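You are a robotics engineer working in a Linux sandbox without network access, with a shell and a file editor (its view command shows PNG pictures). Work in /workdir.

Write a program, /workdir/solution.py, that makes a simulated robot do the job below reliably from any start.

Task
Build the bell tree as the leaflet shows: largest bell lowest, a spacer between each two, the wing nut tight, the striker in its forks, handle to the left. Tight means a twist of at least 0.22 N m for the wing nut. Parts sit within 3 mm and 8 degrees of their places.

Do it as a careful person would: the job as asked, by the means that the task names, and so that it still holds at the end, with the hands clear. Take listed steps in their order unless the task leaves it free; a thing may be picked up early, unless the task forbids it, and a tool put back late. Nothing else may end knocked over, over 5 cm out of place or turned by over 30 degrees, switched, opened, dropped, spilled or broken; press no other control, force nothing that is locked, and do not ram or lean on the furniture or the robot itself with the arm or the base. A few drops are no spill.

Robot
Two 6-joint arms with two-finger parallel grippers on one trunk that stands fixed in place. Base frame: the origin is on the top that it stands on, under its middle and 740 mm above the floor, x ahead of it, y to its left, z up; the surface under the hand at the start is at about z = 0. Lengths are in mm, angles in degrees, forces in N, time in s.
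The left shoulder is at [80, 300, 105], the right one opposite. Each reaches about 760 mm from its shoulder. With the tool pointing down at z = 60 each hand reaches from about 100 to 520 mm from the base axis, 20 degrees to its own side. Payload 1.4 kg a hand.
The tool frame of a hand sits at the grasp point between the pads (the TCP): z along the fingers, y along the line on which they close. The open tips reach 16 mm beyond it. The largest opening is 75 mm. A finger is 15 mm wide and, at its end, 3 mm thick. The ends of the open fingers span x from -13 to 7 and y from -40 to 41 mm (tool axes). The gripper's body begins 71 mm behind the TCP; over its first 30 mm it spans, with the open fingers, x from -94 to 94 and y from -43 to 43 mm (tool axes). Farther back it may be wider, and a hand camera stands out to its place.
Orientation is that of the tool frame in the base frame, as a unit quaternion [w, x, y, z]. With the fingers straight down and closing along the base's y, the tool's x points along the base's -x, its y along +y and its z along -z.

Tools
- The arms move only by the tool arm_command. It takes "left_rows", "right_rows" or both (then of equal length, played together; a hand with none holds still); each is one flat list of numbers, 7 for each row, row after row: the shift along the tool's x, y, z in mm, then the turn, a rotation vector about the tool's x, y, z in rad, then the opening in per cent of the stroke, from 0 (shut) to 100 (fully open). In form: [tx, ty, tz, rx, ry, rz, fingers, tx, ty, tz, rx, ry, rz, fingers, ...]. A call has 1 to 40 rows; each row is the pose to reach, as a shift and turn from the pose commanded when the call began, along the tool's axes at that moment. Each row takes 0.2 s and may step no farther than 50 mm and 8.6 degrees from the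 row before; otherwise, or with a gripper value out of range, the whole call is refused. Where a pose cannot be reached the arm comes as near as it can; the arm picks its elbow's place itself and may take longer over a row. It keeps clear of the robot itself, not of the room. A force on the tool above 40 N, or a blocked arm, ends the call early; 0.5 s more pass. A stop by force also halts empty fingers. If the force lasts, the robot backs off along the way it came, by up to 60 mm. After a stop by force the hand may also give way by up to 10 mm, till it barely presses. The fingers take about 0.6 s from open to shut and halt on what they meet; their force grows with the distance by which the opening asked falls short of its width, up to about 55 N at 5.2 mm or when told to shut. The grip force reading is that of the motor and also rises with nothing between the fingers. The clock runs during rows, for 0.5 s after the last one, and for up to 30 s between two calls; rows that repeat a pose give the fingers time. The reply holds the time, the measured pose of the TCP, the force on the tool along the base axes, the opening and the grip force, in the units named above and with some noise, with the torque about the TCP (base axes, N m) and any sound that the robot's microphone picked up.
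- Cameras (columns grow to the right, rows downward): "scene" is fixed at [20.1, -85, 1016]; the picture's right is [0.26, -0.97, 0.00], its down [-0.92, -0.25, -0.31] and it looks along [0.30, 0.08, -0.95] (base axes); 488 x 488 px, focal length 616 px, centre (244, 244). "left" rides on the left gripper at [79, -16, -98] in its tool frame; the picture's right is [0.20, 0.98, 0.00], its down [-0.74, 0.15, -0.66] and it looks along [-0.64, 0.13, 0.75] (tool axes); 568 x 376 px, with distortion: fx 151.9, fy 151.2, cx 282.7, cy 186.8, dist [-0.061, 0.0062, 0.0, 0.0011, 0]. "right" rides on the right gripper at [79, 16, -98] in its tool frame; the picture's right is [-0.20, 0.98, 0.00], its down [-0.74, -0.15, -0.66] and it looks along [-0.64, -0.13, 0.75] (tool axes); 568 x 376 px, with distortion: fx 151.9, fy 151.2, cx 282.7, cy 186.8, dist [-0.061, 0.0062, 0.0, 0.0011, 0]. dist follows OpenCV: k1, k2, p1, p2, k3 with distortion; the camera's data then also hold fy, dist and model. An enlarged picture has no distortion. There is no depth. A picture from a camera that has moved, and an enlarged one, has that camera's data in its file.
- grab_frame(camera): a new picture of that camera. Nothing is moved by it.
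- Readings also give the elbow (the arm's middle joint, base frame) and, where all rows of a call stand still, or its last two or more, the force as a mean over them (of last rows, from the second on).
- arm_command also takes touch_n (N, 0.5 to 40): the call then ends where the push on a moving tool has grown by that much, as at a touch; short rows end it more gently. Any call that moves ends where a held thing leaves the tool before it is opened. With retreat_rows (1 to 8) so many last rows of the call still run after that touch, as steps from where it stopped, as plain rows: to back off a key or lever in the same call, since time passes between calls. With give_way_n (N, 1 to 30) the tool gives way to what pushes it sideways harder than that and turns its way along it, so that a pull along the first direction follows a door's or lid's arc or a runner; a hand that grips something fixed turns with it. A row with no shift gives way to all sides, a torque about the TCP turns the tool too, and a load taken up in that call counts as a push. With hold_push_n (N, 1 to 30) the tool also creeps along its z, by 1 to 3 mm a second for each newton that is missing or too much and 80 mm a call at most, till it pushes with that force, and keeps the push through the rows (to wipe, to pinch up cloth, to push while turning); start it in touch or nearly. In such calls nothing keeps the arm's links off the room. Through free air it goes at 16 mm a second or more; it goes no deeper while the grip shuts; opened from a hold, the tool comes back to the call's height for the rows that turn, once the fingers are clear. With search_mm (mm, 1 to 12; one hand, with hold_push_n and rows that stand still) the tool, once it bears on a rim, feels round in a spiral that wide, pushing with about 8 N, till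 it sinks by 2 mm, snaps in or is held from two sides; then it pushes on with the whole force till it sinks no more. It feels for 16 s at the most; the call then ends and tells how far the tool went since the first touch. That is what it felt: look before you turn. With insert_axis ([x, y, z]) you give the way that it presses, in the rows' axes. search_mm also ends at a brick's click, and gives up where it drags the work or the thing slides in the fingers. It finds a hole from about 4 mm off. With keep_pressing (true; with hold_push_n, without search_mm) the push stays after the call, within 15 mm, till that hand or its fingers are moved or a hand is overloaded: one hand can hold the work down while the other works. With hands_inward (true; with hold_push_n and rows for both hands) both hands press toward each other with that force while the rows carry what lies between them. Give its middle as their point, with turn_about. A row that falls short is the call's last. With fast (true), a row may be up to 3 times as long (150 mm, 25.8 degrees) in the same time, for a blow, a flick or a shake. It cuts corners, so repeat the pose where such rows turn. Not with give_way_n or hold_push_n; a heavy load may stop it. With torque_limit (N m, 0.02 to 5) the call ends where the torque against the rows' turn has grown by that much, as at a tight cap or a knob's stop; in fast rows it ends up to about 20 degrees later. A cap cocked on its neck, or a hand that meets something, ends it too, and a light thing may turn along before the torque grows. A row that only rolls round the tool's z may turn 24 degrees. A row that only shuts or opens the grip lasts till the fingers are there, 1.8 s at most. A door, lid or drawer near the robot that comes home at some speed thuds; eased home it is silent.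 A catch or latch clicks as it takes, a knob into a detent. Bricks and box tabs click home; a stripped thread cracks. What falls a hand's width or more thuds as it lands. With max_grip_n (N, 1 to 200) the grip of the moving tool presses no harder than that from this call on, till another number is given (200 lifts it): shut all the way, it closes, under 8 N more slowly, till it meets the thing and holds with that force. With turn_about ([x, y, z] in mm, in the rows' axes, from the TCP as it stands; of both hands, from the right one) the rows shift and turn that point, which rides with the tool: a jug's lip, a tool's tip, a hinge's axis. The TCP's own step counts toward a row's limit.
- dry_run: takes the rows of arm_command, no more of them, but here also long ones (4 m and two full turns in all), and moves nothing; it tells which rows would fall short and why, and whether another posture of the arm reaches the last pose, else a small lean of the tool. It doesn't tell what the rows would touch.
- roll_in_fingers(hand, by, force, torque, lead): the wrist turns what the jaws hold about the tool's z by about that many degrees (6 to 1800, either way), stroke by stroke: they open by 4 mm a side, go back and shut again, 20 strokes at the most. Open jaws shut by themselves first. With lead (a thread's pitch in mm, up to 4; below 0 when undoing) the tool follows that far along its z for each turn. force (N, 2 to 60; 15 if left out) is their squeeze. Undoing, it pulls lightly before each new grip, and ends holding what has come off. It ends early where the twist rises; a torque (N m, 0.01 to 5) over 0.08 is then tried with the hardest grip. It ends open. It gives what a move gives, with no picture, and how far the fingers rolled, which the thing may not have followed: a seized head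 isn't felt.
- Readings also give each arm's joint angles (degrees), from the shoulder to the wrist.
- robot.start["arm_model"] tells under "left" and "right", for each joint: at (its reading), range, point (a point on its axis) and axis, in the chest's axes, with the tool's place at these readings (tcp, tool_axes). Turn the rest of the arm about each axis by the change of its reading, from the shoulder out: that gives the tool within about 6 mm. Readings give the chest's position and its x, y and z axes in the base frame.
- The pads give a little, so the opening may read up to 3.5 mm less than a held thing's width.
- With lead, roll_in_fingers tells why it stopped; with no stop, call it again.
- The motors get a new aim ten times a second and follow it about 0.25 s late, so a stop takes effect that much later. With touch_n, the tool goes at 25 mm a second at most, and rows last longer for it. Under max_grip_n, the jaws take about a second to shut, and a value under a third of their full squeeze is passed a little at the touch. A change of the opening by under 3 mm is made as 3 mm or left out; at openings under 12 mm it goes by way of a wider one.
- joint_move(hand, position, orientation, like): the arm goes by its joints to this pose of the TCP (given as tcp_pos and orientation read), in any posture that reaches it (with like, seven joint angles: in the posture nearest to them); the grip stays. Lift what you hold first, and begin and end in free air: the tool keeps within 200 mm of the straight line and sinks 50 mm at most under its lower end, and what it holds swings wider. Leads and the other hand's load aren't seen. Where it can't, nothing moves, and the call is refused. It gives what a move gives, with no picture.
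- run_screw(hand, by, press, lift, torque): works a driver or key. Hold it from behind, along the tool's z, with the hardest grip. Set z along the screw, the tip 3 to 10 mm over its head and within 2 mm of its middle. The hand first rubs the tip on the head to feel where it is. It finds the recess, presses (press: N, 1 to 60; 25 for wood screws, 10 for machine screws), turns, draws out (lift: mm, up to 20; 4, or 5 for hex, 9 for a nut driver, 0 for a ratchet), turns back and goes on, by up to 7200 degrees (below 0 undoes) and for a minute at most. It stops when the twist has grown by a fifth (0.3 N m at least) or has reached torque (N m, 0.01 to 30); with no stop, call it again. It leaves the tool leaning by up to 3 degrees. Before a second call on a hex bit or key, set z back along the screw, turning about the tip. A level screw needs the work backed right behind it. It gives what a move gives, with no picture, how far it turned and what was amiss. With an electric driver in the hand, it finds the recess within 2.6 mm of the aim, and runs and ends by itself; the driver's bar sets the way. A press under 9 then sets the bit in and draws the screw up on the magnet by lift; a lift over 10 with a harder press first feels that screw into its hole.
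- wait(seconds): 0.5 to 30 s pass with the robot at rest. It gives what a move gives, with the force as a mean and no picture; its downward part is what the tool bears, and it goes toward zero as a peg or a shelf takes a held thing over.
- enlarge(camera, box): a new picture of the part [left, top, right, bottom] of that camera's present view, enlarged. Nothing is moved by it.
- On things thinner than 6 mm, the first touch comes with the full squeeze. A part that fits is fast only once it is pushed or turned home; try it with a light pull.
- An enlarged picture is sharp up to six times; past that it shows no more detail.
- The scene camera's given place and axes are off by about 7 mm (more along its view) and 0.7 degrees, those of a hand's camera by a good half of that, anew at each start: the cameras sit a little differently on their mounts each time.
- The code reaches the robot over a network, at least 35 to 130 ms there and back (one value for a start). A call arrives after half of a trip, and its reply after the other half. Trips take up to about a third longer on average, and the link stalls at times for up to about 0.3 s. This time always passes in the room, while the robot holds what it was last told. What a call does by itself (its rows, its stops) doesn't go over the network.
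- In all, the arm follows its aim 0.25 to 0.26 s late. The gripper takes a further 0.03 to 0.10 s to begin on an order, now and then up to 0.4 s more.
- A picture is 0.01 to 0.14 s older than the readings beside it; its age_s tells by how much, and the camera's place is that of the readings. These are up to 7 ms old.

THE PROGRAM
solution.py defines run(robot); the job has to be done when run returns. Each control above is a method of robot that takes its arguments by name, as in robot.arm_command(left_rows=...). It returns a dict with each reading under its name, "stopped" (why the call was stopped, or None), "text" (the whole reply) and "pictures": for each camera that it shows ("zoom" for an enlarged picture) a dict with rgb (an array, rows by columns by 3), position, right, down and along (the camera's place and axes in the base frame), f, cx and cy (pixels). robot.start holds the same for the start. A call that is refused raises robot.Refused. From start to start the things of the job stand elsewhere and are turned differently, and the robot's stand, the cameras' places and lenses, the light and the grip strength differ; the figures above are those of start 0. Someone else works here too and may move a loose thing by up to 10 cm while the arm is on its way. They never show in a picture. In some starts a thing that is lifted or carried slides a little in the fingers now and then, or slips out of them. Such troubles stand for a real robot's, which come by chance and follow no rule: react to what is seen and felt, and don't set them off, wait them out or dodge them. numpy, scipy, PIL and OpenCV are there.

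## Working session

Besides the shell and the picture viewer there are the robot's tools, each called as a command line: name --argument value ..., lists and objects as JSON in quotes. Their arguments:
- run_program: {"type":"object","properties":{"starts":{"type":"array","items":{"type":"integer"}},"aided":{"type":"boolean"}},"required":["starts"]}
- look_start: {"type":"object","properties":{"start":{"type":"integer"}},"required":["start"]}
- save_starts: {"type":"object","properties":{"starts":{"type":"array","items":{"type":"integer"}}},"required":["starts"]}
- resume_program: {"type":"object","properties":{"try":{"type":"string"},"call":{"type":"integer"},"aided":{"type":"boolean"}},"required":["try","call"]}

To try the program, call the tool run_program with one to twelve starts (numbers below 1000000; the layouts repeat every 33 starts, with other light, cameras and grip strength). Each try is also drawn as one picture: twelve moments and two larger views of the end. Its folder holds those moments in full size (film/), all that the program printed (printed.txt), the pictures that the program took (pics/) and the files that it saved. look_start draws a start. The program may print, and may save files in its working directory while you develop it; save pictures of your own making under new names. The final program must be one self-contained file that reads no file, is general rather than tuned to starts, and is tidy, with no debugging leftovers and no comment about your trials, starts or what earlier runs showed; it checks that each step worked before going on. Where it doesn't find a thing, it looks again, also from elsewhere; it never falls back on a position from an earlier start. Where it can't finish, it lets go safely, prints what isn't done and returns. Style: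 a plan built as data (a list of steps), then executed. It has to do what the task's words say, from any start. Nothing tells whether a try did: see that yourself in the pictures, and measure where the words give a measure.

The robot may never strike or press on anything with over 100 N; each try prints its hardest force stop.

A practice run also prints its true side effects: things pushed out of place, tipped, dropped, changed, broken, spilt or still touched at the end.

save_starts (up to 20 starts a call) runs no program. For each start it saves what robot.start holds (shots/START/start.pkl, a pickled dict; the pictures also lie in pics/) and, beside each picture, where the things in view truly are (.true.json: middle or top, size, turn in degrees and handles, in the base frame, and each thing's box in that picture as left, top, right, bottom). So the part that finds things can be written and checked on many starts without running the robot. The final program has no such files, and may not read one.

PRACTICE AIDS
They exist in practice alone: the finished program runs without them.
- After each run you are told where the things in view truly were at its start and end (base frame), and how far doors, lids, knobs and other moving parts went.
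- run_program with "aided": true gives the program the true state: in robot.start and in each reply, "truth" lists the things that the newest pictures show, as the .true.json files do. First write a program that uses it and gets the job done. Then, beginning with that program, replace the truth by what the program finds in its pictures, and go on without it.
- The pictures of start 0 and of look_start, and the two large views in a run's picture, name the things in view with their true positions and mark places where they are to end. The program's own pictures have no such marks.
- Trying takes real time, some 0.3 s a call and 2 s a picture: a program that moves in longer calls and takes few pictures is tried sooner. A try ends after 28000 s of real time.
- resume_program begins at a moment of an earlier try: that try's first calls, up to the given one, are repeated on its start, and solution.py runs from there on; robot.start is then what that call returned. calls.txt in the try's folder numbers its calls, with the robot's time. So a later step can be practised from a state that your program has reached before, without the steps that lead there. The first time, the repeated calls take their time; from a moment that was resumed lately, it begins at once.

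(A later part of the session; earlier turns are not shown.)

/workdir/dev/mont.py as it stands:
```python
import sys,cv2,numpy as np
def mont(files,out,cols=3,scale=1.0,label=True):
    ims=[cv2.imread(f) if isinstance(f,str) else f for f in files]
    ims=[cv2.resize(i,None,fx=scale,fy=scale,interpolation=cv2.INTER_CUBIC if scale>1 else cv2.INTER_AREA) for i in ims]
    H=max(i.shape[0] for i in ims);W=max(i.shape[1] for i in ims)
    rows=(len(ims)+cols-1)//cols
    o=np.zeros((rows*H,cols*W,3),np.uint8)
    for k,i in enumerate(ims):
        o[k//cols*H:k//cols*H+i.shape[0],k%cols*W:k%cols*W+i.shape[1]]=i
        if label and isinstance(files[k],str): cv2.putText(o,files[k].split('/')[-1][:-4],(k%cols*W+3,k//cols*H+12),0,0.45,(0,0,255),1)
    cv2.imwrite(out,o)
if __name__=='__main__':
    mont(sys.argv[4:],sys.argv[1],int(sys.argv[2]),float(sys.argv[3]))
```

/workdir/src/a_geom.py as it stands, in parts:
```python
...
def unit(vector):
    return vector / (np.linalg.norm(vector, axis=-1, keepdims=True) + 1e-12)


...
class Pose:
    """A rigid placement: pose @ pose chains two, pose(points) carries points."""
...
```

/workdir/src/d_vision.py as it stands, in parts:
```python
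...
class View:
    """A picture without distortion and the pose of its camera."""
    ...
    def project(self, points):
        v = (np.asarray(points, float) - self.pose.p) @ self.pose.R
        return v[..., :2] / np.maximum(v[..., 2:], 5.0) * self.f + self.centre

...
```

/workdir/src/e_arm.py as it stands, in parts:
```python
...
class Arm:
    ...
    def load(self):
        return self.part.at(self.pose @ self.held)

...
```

```bash
cd /workdir && cat src/k_job.py
```

```text
# ---------------------------------------------------------------- handling the parts

FEELS = [(0, 0), (-1.2, 0), (1.5, 0), (-0.5, 1.6), (-0.5, -1.6), (-3, 0), (3, 0)]
ROD_END = block((-15, 15), (-15, 15), (-45, 25)) + ROD_TIP
FORKS = block((-95, 80), (FORK_Y - 12, FORK_Y + 12), (PLATE[2], FORK_TOP))
TIGHT = 0.38
WIDE = 62.0
NUT_SLACK = (0.5, 0.5, 3, 2, 2, 15)


def nut_places(height):
    return [Pose(ROD + Z * height, rot_z(yaw)) for yaw in range(0, 180, 20)]


def seat_at(stand, arm):
    """Where the seat of the part that an arm holds is, in the stand's axes from the foot of the rod."""
    return stand.inverse()(arm.load().pose(arm.part.seat * Z)) - ROD


def next_hold(yaw, low, high, by_hub):
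    """The heading at which to take the nut for a stroke, and whether that is by the hub or across the wings."""
    if by_hub:
        middle = (low + high) / 2 + 8
        return np.clip(middle + wrap(yaw - middle, 180), low + 16, high), True
    start = high + 4 - (high + 4 - yaw) % 90
    return start, abs(wrap(start - yaw, 180)) < 45


class Job:
    def __init__(self, robot):
        self.bench = Bench(robot)
        self.planner = Planner(self.bench)
        self.last_seen = None
        self.unchecked = None
        self.nut = None

    def holder(self):
        return next((arm for arm in self.bench.arms if arm.part), None)

    def loose(self, kind, width):
        return [part for part in self.bench.parts if (part.kind, part.width) == (kind, width)]

    def move(self, arm, goal, **options):
        if not arm.go(goal, **options):
            raise Trouble(f'the {arm.hand} hand was stopped')
        if arm.part and not arm.holds():
            raise Trouble(f'the {arm.part} slipped')

    def release(self, arm, opening):
        part = arm.load()
        arm.part = None
        arm.grip(opening)
        arm.friction.doubt(0.5)
        return part

    def fetch(self, kind, width):
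        """Get a part into a hand so that it can go to its place; gives the arm and the way."""
        for _ in range(12):
            arm = self.holder()
            if arm is None:
                self.pick(kind, width)
                continue
            way = self.planner.way(arm, arm.part, arm.held, arm.grasp.opening)[1]
            if way is not None:
                return arm, way
            self.put_down(arm)
        raise Trouble(f'no hand gets a good hold of the {kind}')

    def pick(self, kind, width):
        """Take a part of some kind, or do what has to be done before that."""
        if not self.loose(kind, width):
            self.bench.survey(self.last_seen, lambda: self.loose(kind, width))
        parts, known = self.loose(kind, width), {}
        if not parts:
            raise Trouble(f'the {kind} is not found')
        ways = [(part, *self.planner.direct(part, known)) for part in parts]
        choice = best_of((merit, (part, grasp)) for part, merit, grasp in ways)[1]
        detours = ((part, self.planner.detour(part, known)[0]) for part in parts)
        choice = choice or next((pair for pair in detours if pair[1]), None)
        if choice:
            self.take(*choice)
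        else:
            self.drag(parts[0])

    def confirm(self, arm, part):
        """Look at a loose part from near by; tells whether it is about where it was thought to be."""
        seen = self.bench.inspect(arm, [part], 16)
        if seen is None:
            self.bench.parts.remove(part)
            self.last_seen = part.pose.p
            return False
        before, part.pose = part.pose, seen.pose
        return size(seen.pose(part.middle) - before(part.middle)) < 14 and size(turn_of(seen.pose.R @ before.R.T)) < 12

    def take(self, part, grasp):
        bench, arm = self.bench, grasp.arm
        bench.park(bench.other(arm))
        arm.asked_opening = grasp.opening
        bench.travel(arm, grasp.pose(part).shifted(HOVER * Z), within=3)
        if not self.confirm(arm, part):
            return
        self.planner.failures.append(grasp.pose(part))
        for height in (HOVER / 2, 6):
            self.move(arm, grasp.pose(part).shifted(height * Z), within=2.5)
            fit = refit(bench.look(arm, part.world(), 1.4), part, resting_slack(part), grasp.point)
            if fit.support < 0.5:
                raise Trouble(f'the {part} is no longer where it was')
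            part.pose = fit.pose
        self.move(arm, grasp.pose(part), within=1.0, free=False)
        arm.grasp, before = grasp, arm.pose
        arm.grip(0)
        if not arm.holds():
            raise Trouble(f'the fingers missed the {part}')
        held = before.inverse() @ part.pose
        arm.part, arm.held = part, held.shifted(-held(grasp.point)[1] * Y)
        bench.parts.remove(part)
        arm.friction.doubt(0.5)
        self.move(arm, arm.pose.shifted(HOVER * Z))
        bench.sight_held(arm)
        self.planner.failures.pop()

    def bear_down(self, arm, pose):
        """Lower the hand to a pose, and a little below, till it bears on something."""
        for depth in (6, 12, 18, 24):
            self.move(arm, pose.shifted(-depth * Z), pace=8, free=False)
            if arm.pose(TIP)[2] - pose(TIP)[2] + depth > 4:
                break

    def put_down(self, arm):
        bench, part = self.bench, arm.part
        way = self.planner.table_way(arm, part, arm.held, arm.grasp.opening, {})
        way = way or next(self.planner.table_ways(arm, part, arm.held, arm.grasp.opening), None)
        if way is None:
            raise Trouble(f'there is no place to set the {part} down')
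        tool, lying = way
        bench.travel(arm, tool.shifted(HOVER * Z))
        self.move(arm, tool.shifted(12 * Z), within=2)
        self.bear_down(arm, tool)
        arm.relax()
        part = self.release(arm, arm.grasp.opening)
        part.pose = part.resting(part.pose(part.middle), lying.pose.R).pose
        bench.parts.append(part)
        self.move(arm, tool.shifted(HOVER * Z))
        self.confirm(arm, part)

    def drag(self, part):
        """Draw a part that no hand can take to a better place, with the shut fingertips in its bore."""
        bench, way = self.bench, self.planner.drag_way(part)
        if way is None:
            raise Trouble(f'no hand can get at the {part}')
        (arm, tool, shift), before = way, part.pose.p
        bench.park(bench.other(arm))
        arm.grip(0)
        bench.travel(arm, tool.shifted(25 * Z), within=3)
        if self.confirm(arm, part):
            tool = tool.shifted(part.pose.p - before)
            self.move(arm, tool.shifted(4 * Z), within=1.0)
            self.bear_down(arm, tool.shifted(-3 * Z))
            start = arm.pose
            self.move(arm, start.shifted(shift - 6 * Z), pace=6, free=False)
            part.pose = part.pose.shifted((arm.pose(TIP) - start(TIP)) * [1, 1, 0])
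            self.move(arm, arm.pose.shifted(30 * Z))
            self.confirm(arm, part)

    def find_again(self, arm):
        """Look for the stand from farther off."""
        used = []
        for _ in range(4):
            self.bench.view_from(arm, self.bench.stand.pose(STAND_MARKS), used)
            if self.bench.sight_stand(arm):
                return
        raise Trouble('the stand is not found')

    def approach(self, arm, hover, points):
        """Bring the hand to a pose that depends on the stand's, and give the stand's pose as seen from there."""
        bench = self.bench
        bench.park(bench.other(arm))
        bench.travel(arm, hover(bench.stand.pose), within=3)
        if arm.part:
            bench.sight_held(arm)
        seen = bench.sight_near(arm, points)
        if seen is None:
            self.find_again(arm)
            raise Trouble('the stand was not where it had been')
        return seen

    def feel_tip(self, arm, stand, heading, aside):
        """Line the held part up by sight with a point beside the rod's axis, and press it lightly down.

        Gives the stand's pose as last seen, and the height that the part has come to.
        """
        aside = rot_z(heading) @ [*aside, 0]
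        for _ in range(4):
            self.move(arm, on_rod(stand.shifted(aside), arm.part, arm.held, heading, ROD_TOP + 4), within=0.8)
            stand = self.bench.sight_near(arm, ROD_END) or stand
            if size(seat_at(stand.shifted(aside), arm)[:2]) < 0.9 + size(aside) / 4:
                break
        self.move(arm, on_rod(stand.shifted(aside), arm.part, arm.held, heading, ROD_TOP - 10), pace=4, free=False)
        return stand, seat_at(stand, arm)[2]

    def enter(self, arm, heading):
        """Set the held part on the rod's tip; gives the stand's pose as seen from there."""
        part, sunk = arm.part, ROD_TOP - 5.5
        stand = self.approach(arm, lambda stand: on_rod(stand, part, arm.held, heading, ROD_TOP + part.seat + 22), ROD_END)
        if part.kind == 'nut':
            stand, tip = self.feel_tip(arm, stand, heading, (0, 5))
            sunk = tip - 2.2
        for aside in FEELS:
            stand, height = self.feel_tip(arm, stand, heading, aside)
            if height < sunk:
                return stand
        raise Trouble(f'the {part} does not go on the rod')

    def wobble(self, arm, stand, heading):
        """Rock the held part once round the rod under a light push, so that an edge that has caught comes free."""
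        height, forward = seat_at(stand, arm)[2] - 6, rot_z(heading) @ X
        centred, poses = on_rod(stand, arm.part, arm.held, heading, height), []
        for angle in range(0, 400, 30):
            out = 3 * rot_z(heading + angle) @ X
            poses.append(centred.turned(turn(np.cross(Z, out + forward)), stand(ROD + Z * height)).shifted(out - forward))
        arm.follow([q for q in map(arm.solve, poses) if joint_room(q) > 0], free=False)

    def lead_down(self, arm, stand, heading, end):
        """Lead the held part down the rod by stretches, to a height."""
        catches = 0
        while catches < 4:
            height = max(seat_at(stand, arm)[2] - 24, end)
            self.move(arm, on_rod(stand, arm.part, arm.held, heading, height), pace=12, free=False)
            if seat_at(stand, arm)[2] > height + 7:
                catches += 1
                self.wobble(arm, stand, heading)
            elif height == end:
                return
        if seat_at(stand, arm)[2] > min(end + 20, THREAD_FOOT - 6):
            raise Trouble(f'the {arm.part} sticks on the rod')
        arm.relax()

    def back_off(self, arm):
        self.move(arm, arm.pose @ Pose(-HOVER * Z))

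    def stack(self, kind, width):
        stand = self.bench.stand
        if self.unchecked is None:
            arm, (heading, drop) = self.fetch(kind, width)
            self.lead_down(arm, self.enter(arm, heading), heading, stand.level() + drop)
            self.unchecked = arm, self.release(arm, arm.grasp.opening - 3)
            self.back_off(arm)
        part = self.check(lambda part: [stand.place_for(part)], (0.5, 0.5, 2, 1, 1, 0.01))
        stand.stack.append(part)

    def check(self, places, slack):
        """Make sure that the part that was last let go at the stand is at one of some places in the stand's frame."""
        bench, (arm, part), used = self.bench, self.unchecked, []
        for attempt in range(3):
            if attempt:
                bench.view_from(arm, bench.stand.pose(places(part)[0](part.points[::7])), used)
            pose = bench.sight_fitted(arm, part, places(part), slack)
            if pose:
                part.pose, self.unchecked = pose, None
                bench.fitted.append(part)
                return part
        self.unchecked, self.last_seen = None, bench.stand.pose.p
        raise Trouble(f'the {part} is not in its place')

    def start_nut(self):
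        if self.unchecked is None:
            arm, (first, last) = self.fetch('nut', 0)
            stand = self.enter(arm, first)
            poses = [on_rod(stand, arm.part, arm.held, heading, NUT_START - 4) for heading in np.arange(first, last - 1, -5)]
            arm.follow([arm.solve(pose) for pose in poses], free=False)
            arm.relax()
            self.unchecked = arm, self.release(arm, WIDE)
            self.back_off(arm)
        self.nut = self.check(lambda nut: nut_places(NUT_START), NUT_SLACK)

    def swing(self, arm, centre, lean, end, step, **options):
        """Turn the hand about the rod till it has some heading."""
        start = end + wrap(heading_of(arm.pose) - end)
        headings = np.linspace(start, end, int(abs(end - start) // step) + 2)[1:]
        path = [arm.solve(pinch(centre, 5, heading, lean)) for heading in headings]
        if min(map(joint_room, path)) < 0:
            raise Trouble('the hand cannot turn that far')
        return arm.follow(path, **options)

    def follow_nut(self, arm):
        """Set the nut's pose right by a look; it is sought first at the turn and the height that it should have."""
        bench, nut = self.bench, self.nut
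        expected = bench.stand.pose.inverse() @ nut.pose
        near = [Pose(ROD + Z * expected.p[2], rot_z(expected.yaw + turned)) for turned in (0, 10, -10)]
        for places in (near, nut_places(expected.p[2]), nut_places(NUT_START) + nut_places(THREAD_FOOT + 1)):
            pose = bench.sight_fitted(arm, nut, places, NUT_SLACK, 0.7 if places is near else 0.6)
            if pose:
                nut.pose = Pose(pose.p, rot_z(pose.yaw))
                return
        raise Trouble('the nut is not seen on the rod')

    def tighten_nut(self):
        bench, nut, way = self.bench, self.nut, self.planner.turning_way(self.nut)
        if way is None:
            raise Trouble('no hand has room to turn the nut')
        arm, lean, low, high = way
        arm.asked_opening, seated = WIDE, False
        self.approach(arm, lambda stand: pinch(stand(ROD_TIP), 5, high - 10, lean) @ Pose(-HOVER * Z), ROD_END)
        self.follow_nut(arm)
        self.move(arm, pinch(nut.pose(8 * Z), 5, high - 10, lean))
        for _ in range(50):
            start, by_hub = next_hold(nut.pose.yaw, low, high, seated)
            self.swing(arm, nut.pose(8 * Z), lean, start, 7)
            self.follow_nut(arm)
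            start, by_hub = next_hold(nut.pose.yaw, low, high, seated)
            centre = nut.pose(8 * Z)
            self.swing(arm, centre, lean, start, 7)
            arm.settle(pinch(centre, 5, start, lean), 1.8, 2)
            if abs(arm.grip(0) - (16 if by_hub else 41)) > 2:
                raise Trouble('the fingers missed the nut')
            before, idle = heading_of(arm.pose), arm.twist()
            end = max(high - 96, low) if start > high - 80 else low
            seated = not self.swing(arm, centre, lean, end, 3, free=False, torque_limit=0.2) or seated
            tight = seated and by_hub and self.pull_tight(arm, centre, lean, idle)
            turned = wrap(heading_of(arm.pose) - before)
            nut.pose = nut.pose @ Pose(Z * PITCH * turned / 360, rot_z(turned))
            arm.relax()
            arm.grip(WIDE)
            if tight:
                self.back_off(arm)
                return
        raise Trouble('the nut does not come tight')

    def pull_tight(self, arm, centre, lean, idle):
        """Turn on by small steps till the twist is there."""
        start = heading_of(arm.pose)
        for turned in np.arange(2, 19, 2):
            arm.follow([arm.solve(pinch(centre, 5, start - turned, lean))], hold=2, free=False)
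            if arm.twist() - idle > TIGHT:
                return True
        return False

    def lay_striker(self):
        bench = self.bench
        if self.unchecked is None:
            arm, roll = self.fetch('striker', 0)
            stand = self.approach(arm, lambda stand: in_forks(stand, arm.held, roll, HOVER), FORKS)
            self.move(arm, in_forks(stand, arm.held, roll, 16), within=1.5)
            bench.sight_held(arm)
            stand = bench.sight_near(arm, FORKS) or stand
            self.move(arm, in_forks(stand, arm.held, roll, 1.5), within=1.0, free=False)
            self.unchecked = arm, self.release(arm, arm.grasp.opening - 9)
            self.move(arm, arm.pose.shifted(HOVER * Z))
        striker = self.check(lambda part: [Pose(STRIKER_PLACE + dx * X) for dx in (0, 8, -8)], (5, 1, 0.7, 15, 0.5, 1))
        if abs(bench.stand.pose.inverse()(striker.pose.p)[0] - STRIKER_PLACE[0]) > 2.0:
            bench.fitted.remove(striker)
            bench.parts.append(striker)
            raise Trouble('the striker lies too far to one side')

    def clear_hands(self):
        for arm in self.bench.arms:
            self.bench.park(arm)

    def recover(self):
        """After a step has failed: note a lost part, and lead the hands into the clear."""
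        for arm in self.bench.arms:
            arm.rest()
            if self.bench.stand is None:
                continue
            at_rod = size((arm.pose(TIP) - self.bench.stand.pose(ROD))[:2]) < 30
            if arm.part and not arm.holds():
                part = self.release(arm, arm.grasp.opening)
                self.last_seen = part.pose.p * [1, 1, 0]
                self.unchecked = (arm, part) if size((part.pose.p - self.bench.stand.pose.p)[:2]) < 90 else None
            if arm.part:
                rise = (ROD_TOP + 22 if at_rod else HOVER) - arm.load().world()[:, 2].min()
                arm.go(arm.pose.shifted(max(rise, 0) * Z), pace=15, free=False)
                continue
            arm.grip(max(arm.asked_opening, min(arm.opening + 15, STROKE)))
            if at_rod and arm.pose.p[2] < ROD_TOP + 45:
                arm.go(arm.pose @ Pose(-HOVER * Z))
            elif arm.pose.p[2] < 60:
                arm.go(arm.pose.shifted(HOVER * Z))
```

```bash
cd /workdir && cat dev/build.sh dev/res.sh dev/hooks.py dev/watch.py dev/lib.py; echo ------; cat dev/extra.py; echo -----; cat dev/tplan.py; ls dev; ls runs | tail -20
```

```text
#!/bin/bash
# build.sh [final]: concatenate the sources into solution.py
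cd /workdir
python3 - "$1" <<'P'
import glob,sys,re
s='\n\n\n'.join(open(f).read().strip('\n') for f in sorted(glob.glob('src/*.py')))+'\n'
if sys.argv[1]!='final':
    s=s.replace('= Job(robot)','= new_job(robot)')
    s+='\n\n# ==== development hooks\nimport sys, time, pickle, os\nnp.set_printoptions(precision=1, suppress=True, linewidth=200)\n'+open('dev/hooks.py').read().replace("exec(open('/workdir/dev/watch.py').read())",open('dev/watch.py').read())
if sys.argv[1]=='x': s+=open('dev/extra.py').read()
open('solution.py','w').write(s); compile(s,'solution.py','exec'); print(s.count('\n'),'lines')
P
#!/bin/bash
# res.sh RUN_startK CALL
printf '/workdir/runs/%s/snap%04d.pkl' $1 $2 > /workdir/dev/resume.txt; ls $(cat /workdir/dev/resume.txt)
class Proxy:
    def __init__(s,r): s._r=r; s.n=0; s.t=0; s.start=r.start; s.Refused=r.Refused; s.truth={}
    def __getattr__(s,name):
        f=getattr(s._r,name)
        def g(**k):
            out=f(**k); s.n+=1; s.t=out.get('t',s.t) or s.t
            if out.get('stopped'): log('STOP',out['stopped'][:110])
            for l in out['text'].split('\n'):
                if any(w in l.lower() for w in ('sound','thud','crack','click','short','could not','cannot')) and not l.startswith('stopped'): log('TEXT',l[:330])
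            if out.get('truth'): s.truth=out['truth']
            return out
        return g
P=None; NPIC=[0]; DEPTH=[0]
LOG=open('log.txt','w',buffering=1)
def log(*a): print('%d %.0fs'%(P.n,P.t),' '*DEPTH[0]+' '.join(fmt(x) for x in a),file=LOG)
def fmt(x):
    if isinstance(x,Pose): return '<%s y%.0f t%.0f>'%(x.p,x.yaw,x.tilt)
    if isinstance(x,Part): return '%s%s'%(x,fmt(x.pose))
    if isinstance(x,Arm): return x.hand
    if isinstance(x,Fit): return 'fit%s %.2f/%d'%(fmt(x.pose),x.support,x.count)
    if isinstance(x,float): return '%.2f'%x
    if isinstance(x,(list,tuple)): return '['+' '.join(fmt(y) for y in x[:4])+('..' if len(x)>4 else '')+']'
    if isinstance(x,View): return 'view'
    return str(x)[:90]
def draw(view,pieces,pose,im=None):
    if im is None:
        im=view.rgb[:,:,::-1].copy(); im[view.hidden>0]=im[view.hidden>0]*0.8+[50,0,50]; im=im.clip(0,255).astype(np.uint8).copy()
    for piece,_,u,n in trace(view,pieces,pose):
        off,st=edge_offsets(view,piece.edge,u,n,2)
        for a,o,t in zip(u,off,st): cv2.circle(im,tuple(int(round(v)) for v in a),1,(0,255,0) if t>.03 and abs(o)<1.2 else (0,0,255),-1)
    return im
FITS=[]
_fit_outline=fit_outline
def fit_outline(views,pieces,*a,**k):
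    f=_fit_outline(views,pieces,*a,**k)
    if not hasattr(views[0],'coarse'): FITS.append((views,pieces,f))
    return f
_shrunk=View.shrunk
def shrunk(s,f):
    v=_shrunk(s,f); v.coarse=True; return v
View.shrunk=shrunk
def flush(tag):
    by={}
    for views,pieces,f in FITS:
        for v in views:
            v=getattr(v,'parent',v); key=(id(v),pieces[0].edge,len(pieces[0].points)//50)
            if key not in by or f.support*min(f.count,25)+.5*(len(pieces)-len(by[key][1]))>=by[key][2].support*min(by[key][2].count,25)-.3: by[key]=(v,pieces,f)
    ims={}
    for (i,_,_),(v,pieces,f) in by.items():
        first=i not in ims; ims[i]=draw(v,pieces,f.pose,ims.get(i)); cv2.putText(ims[i],'%.2f/%d'%(f.support,f.count),(5,370-(0 if first else 16)),0,.5,(0,0,255))
    for im in ims.values(): NPIC[0]+=1; cv2.imwrite('d%04d_%03d_%s.jpg'%(P.n,NPIC[0],tag),im)
    out=['%.2f/%d'%(f.support,f.count) for v,p,f in by.values()]; FITS.clear(); return ' '.join(out)
def watch(owner,name,enter=False,args=True):
    f=getattr(owner,name,None) if owner else globals().get(name)
    if f is None: return
    def g(*a,**k):
        t=time.process_time(); shown=[x for x in a[1 if owner else 0:] if not isinstance(x,Bench)] if args else []
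        if enter: log('>',name,*shown)
        DEPTH[0]+=1
        try: r=f(*a,**k)
        except Trouble as e: DEPTH[0]-=1; log('TROUBLE in',name,e,flush(name)); raise
        DEPTH[0]-=1; dt=time.process_time()-t
        if not enter or r is not None or FITS: log(name,*([] if enter else shown),'->',r,flush(name),'cpu %.0f'%dt if dt>2 else '')
        return r
    if owner: setattr(owner,name,g)
    else: globals()[name]=g
exec(open('/workdir/dev/watch.py').read())
_run=run
def run(robot):
    global P
    P=Proxy(robot); t=time.process_time()
    try: _run(P)
    except SystemExit: pass
    finally: log('END cpu %.0f'%(time.process_time()-t))
for n in ('fit_stand','inspect','sight_held'): watch(Bench,n,args=False)
for n in ('calibrate','find_stand','scan'): watch(Bench,n,True)
watch(Bench,'sight_near',args=False)
watch(Arm,'find_fingertips'); watch(None,'guess_leaflet',args=False); watch(None,'guess_stand')
for n in ('take','put_down','drag','enter','find_again','recover','pull_tight'): watch(Job,n,True)
for n in ('confirm','follow_nut'): watch(Job,n)
watch(Bench,'sight_fitted',args=False); watch(Planner,'turning_way',args=False)
Grasp.__str__=lambda g:'%s lean %d turned %d at %s'%(g.arm.hand,g.lean,g.turned,g.point)
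_survey=Bench.survey
def survey(s,*a,**k):
    r=_survey(s,*a,**k); log('SURVEY',len(r),'missing',s.missing(),'stand',s.stand.pose)
    for i,v in enumerate(r): cv2.imwrite('d%04d_over%d.jpg'%(P.n,i),draw(v,[],Pose()))
    return r
Bench.survey=survey
def pv(v): return dict(rgb=v.rgb.astype(np.uint8),p=v.pose.p,R=v.pose.R,f=v.f,c=v.centre,hidden=v.hidden)
def pp(p): return (p.kind,p.width,p.pose.p,p.pose.R)
_recognise=recognise
def recognise(view,guesses,reach):
    r=_recognise(view,guesses,reach)
    pickle.dump(dict(view=pv(view),guesses=[pp(g) for g in guesses],reach=reach,out=r and pp(r)),open('rec%04d.pkl'%P.n,'wb')); return r
_refit=refit
def refit(view,part,slack,anchor):
    f=_refit(view,part,slack,anchor)
    if sys._getframe(1).f_code.co_name=='<genexpr>': return f
    log('refit',part.kind,'moved',f.pose(anchor)-part.pose(anchor),'turn',turn_of(f.pose.R@part.pose.R.T),'%.2f/%d'%(f.support,f.count))
    pickle.dump(dict(view=pv(view),part=pp(part),slack=slack,anchor=anchor),open('refit%04d.pkl'%P.n,'wb')); return f
_near=Bench.sight_near
def near(s,arm,points):
    r=_near(s,arm,points)
    if r and arm.part: log(' seat',rot_z(r.yaw-heading_of(arm.pose))@seat_at(r,arm))
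    return r
Bench.sight_near=near
_fit_near=fit_near
NEAR=[None]
def fit_near(views,stand):
    f=_fit_near(views,stand); NEAR[0]=dict(views=[pv(v) for v in views],stand=(stand.pose.p,stand.pose.R),stack=[(p.kind,p.width) for p in stand.stack],out=(f.pose.p,f.pose.R),name='near%04d.pkl'%P.n)
    pickle.dump(NEAR[0],open(NEAR[0]['name'],'wb')); return f
_move=Job.move
def move(s,arm,goal,**k):
    _move(s,arm,goal,**k); log('move z%.0f'%goal(TIP)[2],'off',rot_z(-heading_of(goal))@(arm.pose(TIP)-goal(TIP)),'%.1f deg'%size(turn_of(arm.pose.R@goal.R.T)),'op',arm.opening,*(['seat',s.bench.stand.pose.inverse()(arm.load().pose(arm.part.seat*Z))-ROD] if arm.part and not k.get('free',1) else []),'F',np.array(arm.reply[arm.hand+'_ft_force']))
Job.move=move
_swing=Job.swing
def jswing(s,arm,centre,lean,end,step,**k):
    r=_swing(s,arm,centre,lean,end,step,**k)
    log('swing to %.0f at %.0f'%(end,heading_of(arm.pose)),r,'Mz',arm.twist(),'op',arm.opening,'F',np.array(arm.reply[arm.hand+'_ft_force']),'nut',s.nut.pose); return r
Job.swing=jswing
_twist=Arm.twist
def twist(s):
    if sys._getframe(1).f_code.co_name!='jswing': log('twist',_twist(s),'h %.1f'%heading_of(s.pose),'op',s.opening)
    return _twist(s)
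Arm.twist=twist
_feel=Job.feel_tip
def feel_tip(s,arm,stand,heading,aside):
    n=P.n; r=_feel(s,arm,stand,heading,aside)
    log('FEEL',arm.part.kind,arm,'h%.0f lean %d'%(heading,arm.grasp.lean),aside,'->',rot_z(r[0].yaw-heading)@seat_at(r[0],arm),'calls',P.n-n); return r
Job.feel_tip=feel_tip
watch(Job,'wobble',args=False)
class Pk(pickle.Pickler):
    def persistent_id(s,o):
        if o is P: return 'P'
        if isinstance(o,type) and globals().get(o.__name__) is o: return o.__name__
class Un(pickle.Unpickler):
    def persistent_load(s,i): return globals()[i]
_carry=carry_out
def carry_out(job,step,troubles):
    if SKIP:
        if step.words!=SKIP[0]: return None
        SKIP.clear()
    log('STEP',step.words)
    with open('snap%04d.pkl'%P.n,'wb') as f: Pk(f).dump((step.words,P.n,job))
    r=_carry(job,step,troubles)
    if r: log('GAVE UP',r)
    return r
SKIP=[]
_Job=Job
def new_job(robot):
    if 'scene' in robot.start.get('pictures',{}): return _Job(robot)
    path=open('/workdir/dev/resume.txt').read().strip()
    words,P.n,job=Un(open(path,'rb')).load(); SKIP.append(words)
    k=int(path.split('start')[1].split('/')[0])%33
    robot.start=pickle.load(open(f'/workdir/shots/{k}/start.pkl','rb'))
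    return job
import glob,sys,pickle,json
sys.path.insert(0,'/workdir/dev')
for _f in sorted(glob.glob('/workdir/src/*.py')): exec(compile(open(_f).read(),_f,'exec'))
from mont import mont
np.set_printoptions(precision=2,suppress=True,linewidth=170)
def draw(view,pieces,pose,s=2,im=None,col=(0,0,255),crop=False):
    if im is None:
        im=view.rgb[:,:,::-1].copy(); im[view.hidden>0]=im[view.hidden>0]*0.8+[50,0,50]
        im=cv2.resize(im.clip(0,255).astype(np.uint8),None,fx=s,fy=s,interpolation=cv2.INTER_CUBIC)
    allp=[]
    for piece,P,u,n in trace(view,pieces,pose):
        off,st=edge_offsets(view,piece.edge,u,n,2); allp.append(u)
        for a,o,t in zip(u,off,st): cv2.circle(im,tuple(int(v) for v in (a+.5)*s),1,(0,255,0) if t>.03 and abs(o)<1.2 else col,-1)
    if crop and allp:
        u=np.vstack(allp)*s; a=np.maximum(u.min(0)-20,0).astype(int); b=(u.max(0)+20).astype(int); im=im[a[1]:b[1],a[0]:b[0]]
    return im
------

def xclear(s):
    b=s.bench; arm=b.arms[1]; st=b.stand.pose
    L=b.leaflet; arm.grip(75)
    def panel(x,z,w,h): return L(np.array([(x+dx,(z+dz)*.57,z+dz) for dx in (-w,w) for dz in (-h,h)]))
    for k,(x,z) in enumerate([(-100,30),(-100,30),(100,40)]):
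        pts=panel(x,z,35,18); best=(None,1e9); sp=b.space(arm); sees=arm.sight(75)
        for _ in range(3000):
            h=L.yaw+90+b.random.normal(0,30); lean=b.random.uniform(10,60)
            pose=Pose(pts.mean(0)+L.R@[b.random.normal(0,60),-b.random.uniform(20,120),b.random.uniform(20,150)],aim(h,lean))
            if sees(pose.inverse()(pts)).all():
                e=pose(arm.mount.p)-pts.mean(0); d=size(e)/max(unit(e)@L.R@unit(np.array([0,-1,.57])),.1)**2
                if d<best[1] and sp.room_at(pose)>18: best=(pose,d)
        log('best',best)
        b.travel(arm,best[0])
        v=arm.look(pts,1.2); pickle.dump(dict(pv(v),L=(L.p,L.R)),open('leaf%d.pkl'%k,'wb')); cv2.imwrite('leaf%d.png'%k,v.rgb[::-1,::-1,::-1].astype(np.uint8))
    b.park(arm)
Job.clear_hands=xclear
-----
import sys; sys.path.insert(0,'/workdir/dev')
from rec import *
import time
class Rb:
    def __init__(s,k): s.start=pickle.load(open(f'/workdir/shots/{k}/start.pkl','rb'))
def bench(k):
    b=Bench(Rb(k))
    for a in b.arms: a.calibrated=True; a.q=a.solve(parking(a))
    for t in things(k):
        P=Pose(t['centre'][:2]+[0],rot_z(t['yaw']))
        if t['name']=='leaflet': b.leaflet=P@Pose([0,-96.5,0]); b.posts+=list(b.leaflet(block((-210, 210), [-20], [0]))); continue
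        if 'stand' in t['name']: b.stand=Stand(P); b.posts+=list(P(STAND_MARKS[:4])); continue
        kind=t['name'].split()[-1]; p=Part(kind,P,int(t['size'][0]) if kind=='bell' else 0)
        p=p.resting(P.p,P.R@rot_x(90) if kind=='nut' and t['tilt']>45 else P.R); b.parts.append(p)
        b.posts += [p.pose(end) for end in (p.points.min(0), p.points.max(0))]
    return b
if __name__=='__main__':
  for k in map(int,sys.argv[1:]):
    b=bench(k); pl=Planner(b); out=[]; t0=time.process_time()
    order=[x for w in BELL_WIDTHS for x in (('bell',w),('spacer',0))][:-1]+[('nut',0),('striker',0)]
    for kind,w in order:
        c=[p for p in b.parts if (p.kind,p.width)==(kind,w)]; s=kind[:3] if not w else str(w)
        if not c:
            if kind in('bell','spacer'): p=Part(kind,Pose(),w); b.stand.stack.append(p); b.fitted.append(p)
            out.append(s+'?'); continue
        known={}; g=None
        for p in c:
            m,g=pl.direct(p,known)
            if g: break
        if not g:
            p=c[0]; g,way=pl.detour(p,known)
            if g: s+='[%s%d>%d,%d]'%(g.arm.hand[0],g.lean,*way[1].pose.p[:2]); p.pose=way[1].pose
            elif kind=='bell':
                d=pl.drag_way(p)
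                if d: s+='[drag%.0f]'%size(d[2]); p.pose=p.pose.shifted(d[2])
            m,g=pl.direct(p,known)
            if not g and kind=='bell':
                g,way=pl.detour(p,known)
                if g: s+='[%s%d>%d,%d]'%(g.arm.hand[0],g.lean,*way[1].pose.p[:2]); p.pose=way[1].pose; m,g=pl.direct(p,known)
        if g:
            w_=pl.way(g.arm,p,g.held(p),g.opening)[1]
            s+=':%s%d'%(g.arm.hand[0],g.lean)+(('d%d'%w_[1] if w_[1]>2 else '') if kind in('bell','spacer') else 'a%d'%(w_[0]-w_[1]) if kind=='nut' else 'x%dr%d'%(g.point[0],w_))
        else: s+=':FAIL'
        b.parts.remove(p); b.fitted.append(p)
        if kind in('bell','spacer'): b.stand.stack.append(p)
        if kind=='nut':
            p.pose=b.stand.pose@Pose(ROD+Z*166); t=pl.turning_way(p); s+=' turn:%s%d/%d'%(t[0].hand[0],t[1],t[3]-t[2]) if t else ' turn:FAIL'
        out.append(s)
    print(k,' '.join(out),'%.0fs'%(time.process_time()-t0),flush=True)
__pycache__
ba.pkl
ba.py
base.py
build.sh
cal.pkl
cal.py
dims.py
ed.py
errfit.py
exp.py
extra.py
fitkin.py
hooks.py
kin.py
lib.py
m.png
mont.py
ov.py
p.sh
reach.py
rec.py
res.sh
resume.txt
state0.pkl
state0b.pkl
state6.pkl
state6b.pkl
state6c.pkl
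survey.py
sv0.png
sv1.png
sv2.png
t1.py
tipfit.py
tnear.py
tplan.out
tplan.py
trec.py
v9.py
watch.py
x_servo.py
022_start28
022_start3
022_start30
022_start31
022_start4
023_start6
024_start10
024_start14
024_start6
024_start9
025_start9
026_start14
026_start9
027_start14
028_start14
029_start14
030_start14
031_start14
032_start14
033_start14
```

View /workdir/runs/033_start14/leaf2.png

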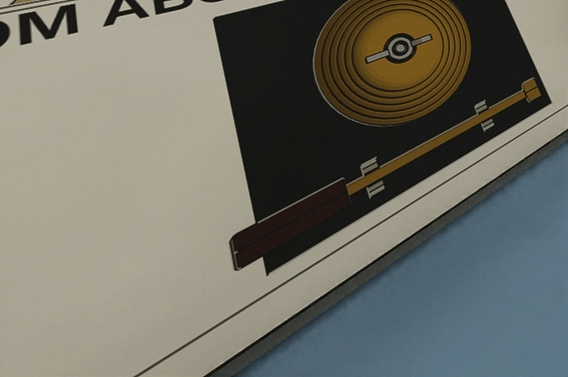

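```bash
cd /workdir && cat > /tmp/rect.py <<'E'
import sys; sys.path.insert(0,'dev')
from lib import *
for k in (2,0):
    d=pickle.load(open(f'runs/033_start14/leaf{k}.pkl','rb'))
    v=View(dict(rgb=d['rgb'],f=d['f'],cx=d['c'][0]+.5,cy=d['c'][1]+.5),Pose(d['p'],d['R']))
    L=Pose(*d['L']); up=unit(np.array([0,.57,1]))
    cx=100 if k==2 else -100
    s=10
    xs=np.arange(cx-55,cx+55,1/s); ys=np.arange(85,5,-1/s)
    P=L(xs[None,:,None]*X+ys[:,None,None]*up)
    im=cv2.remap(v.rgb,*np.float32(v.project(P)).transpose(2,0,1),cv2.INTER_CUBIC)
    cv2.imwrite(f'/tmp/rect{k}.png',(im[:,:,::-1]*1.6).clip(0,255))
E
python3 /tmp/rect.py
```

```text
[ WARN:0@1.429] global loadsave.cpp:1063 imwrite_ Unsupported depth image for selected encoder is fallbacked to CV_8U.
```

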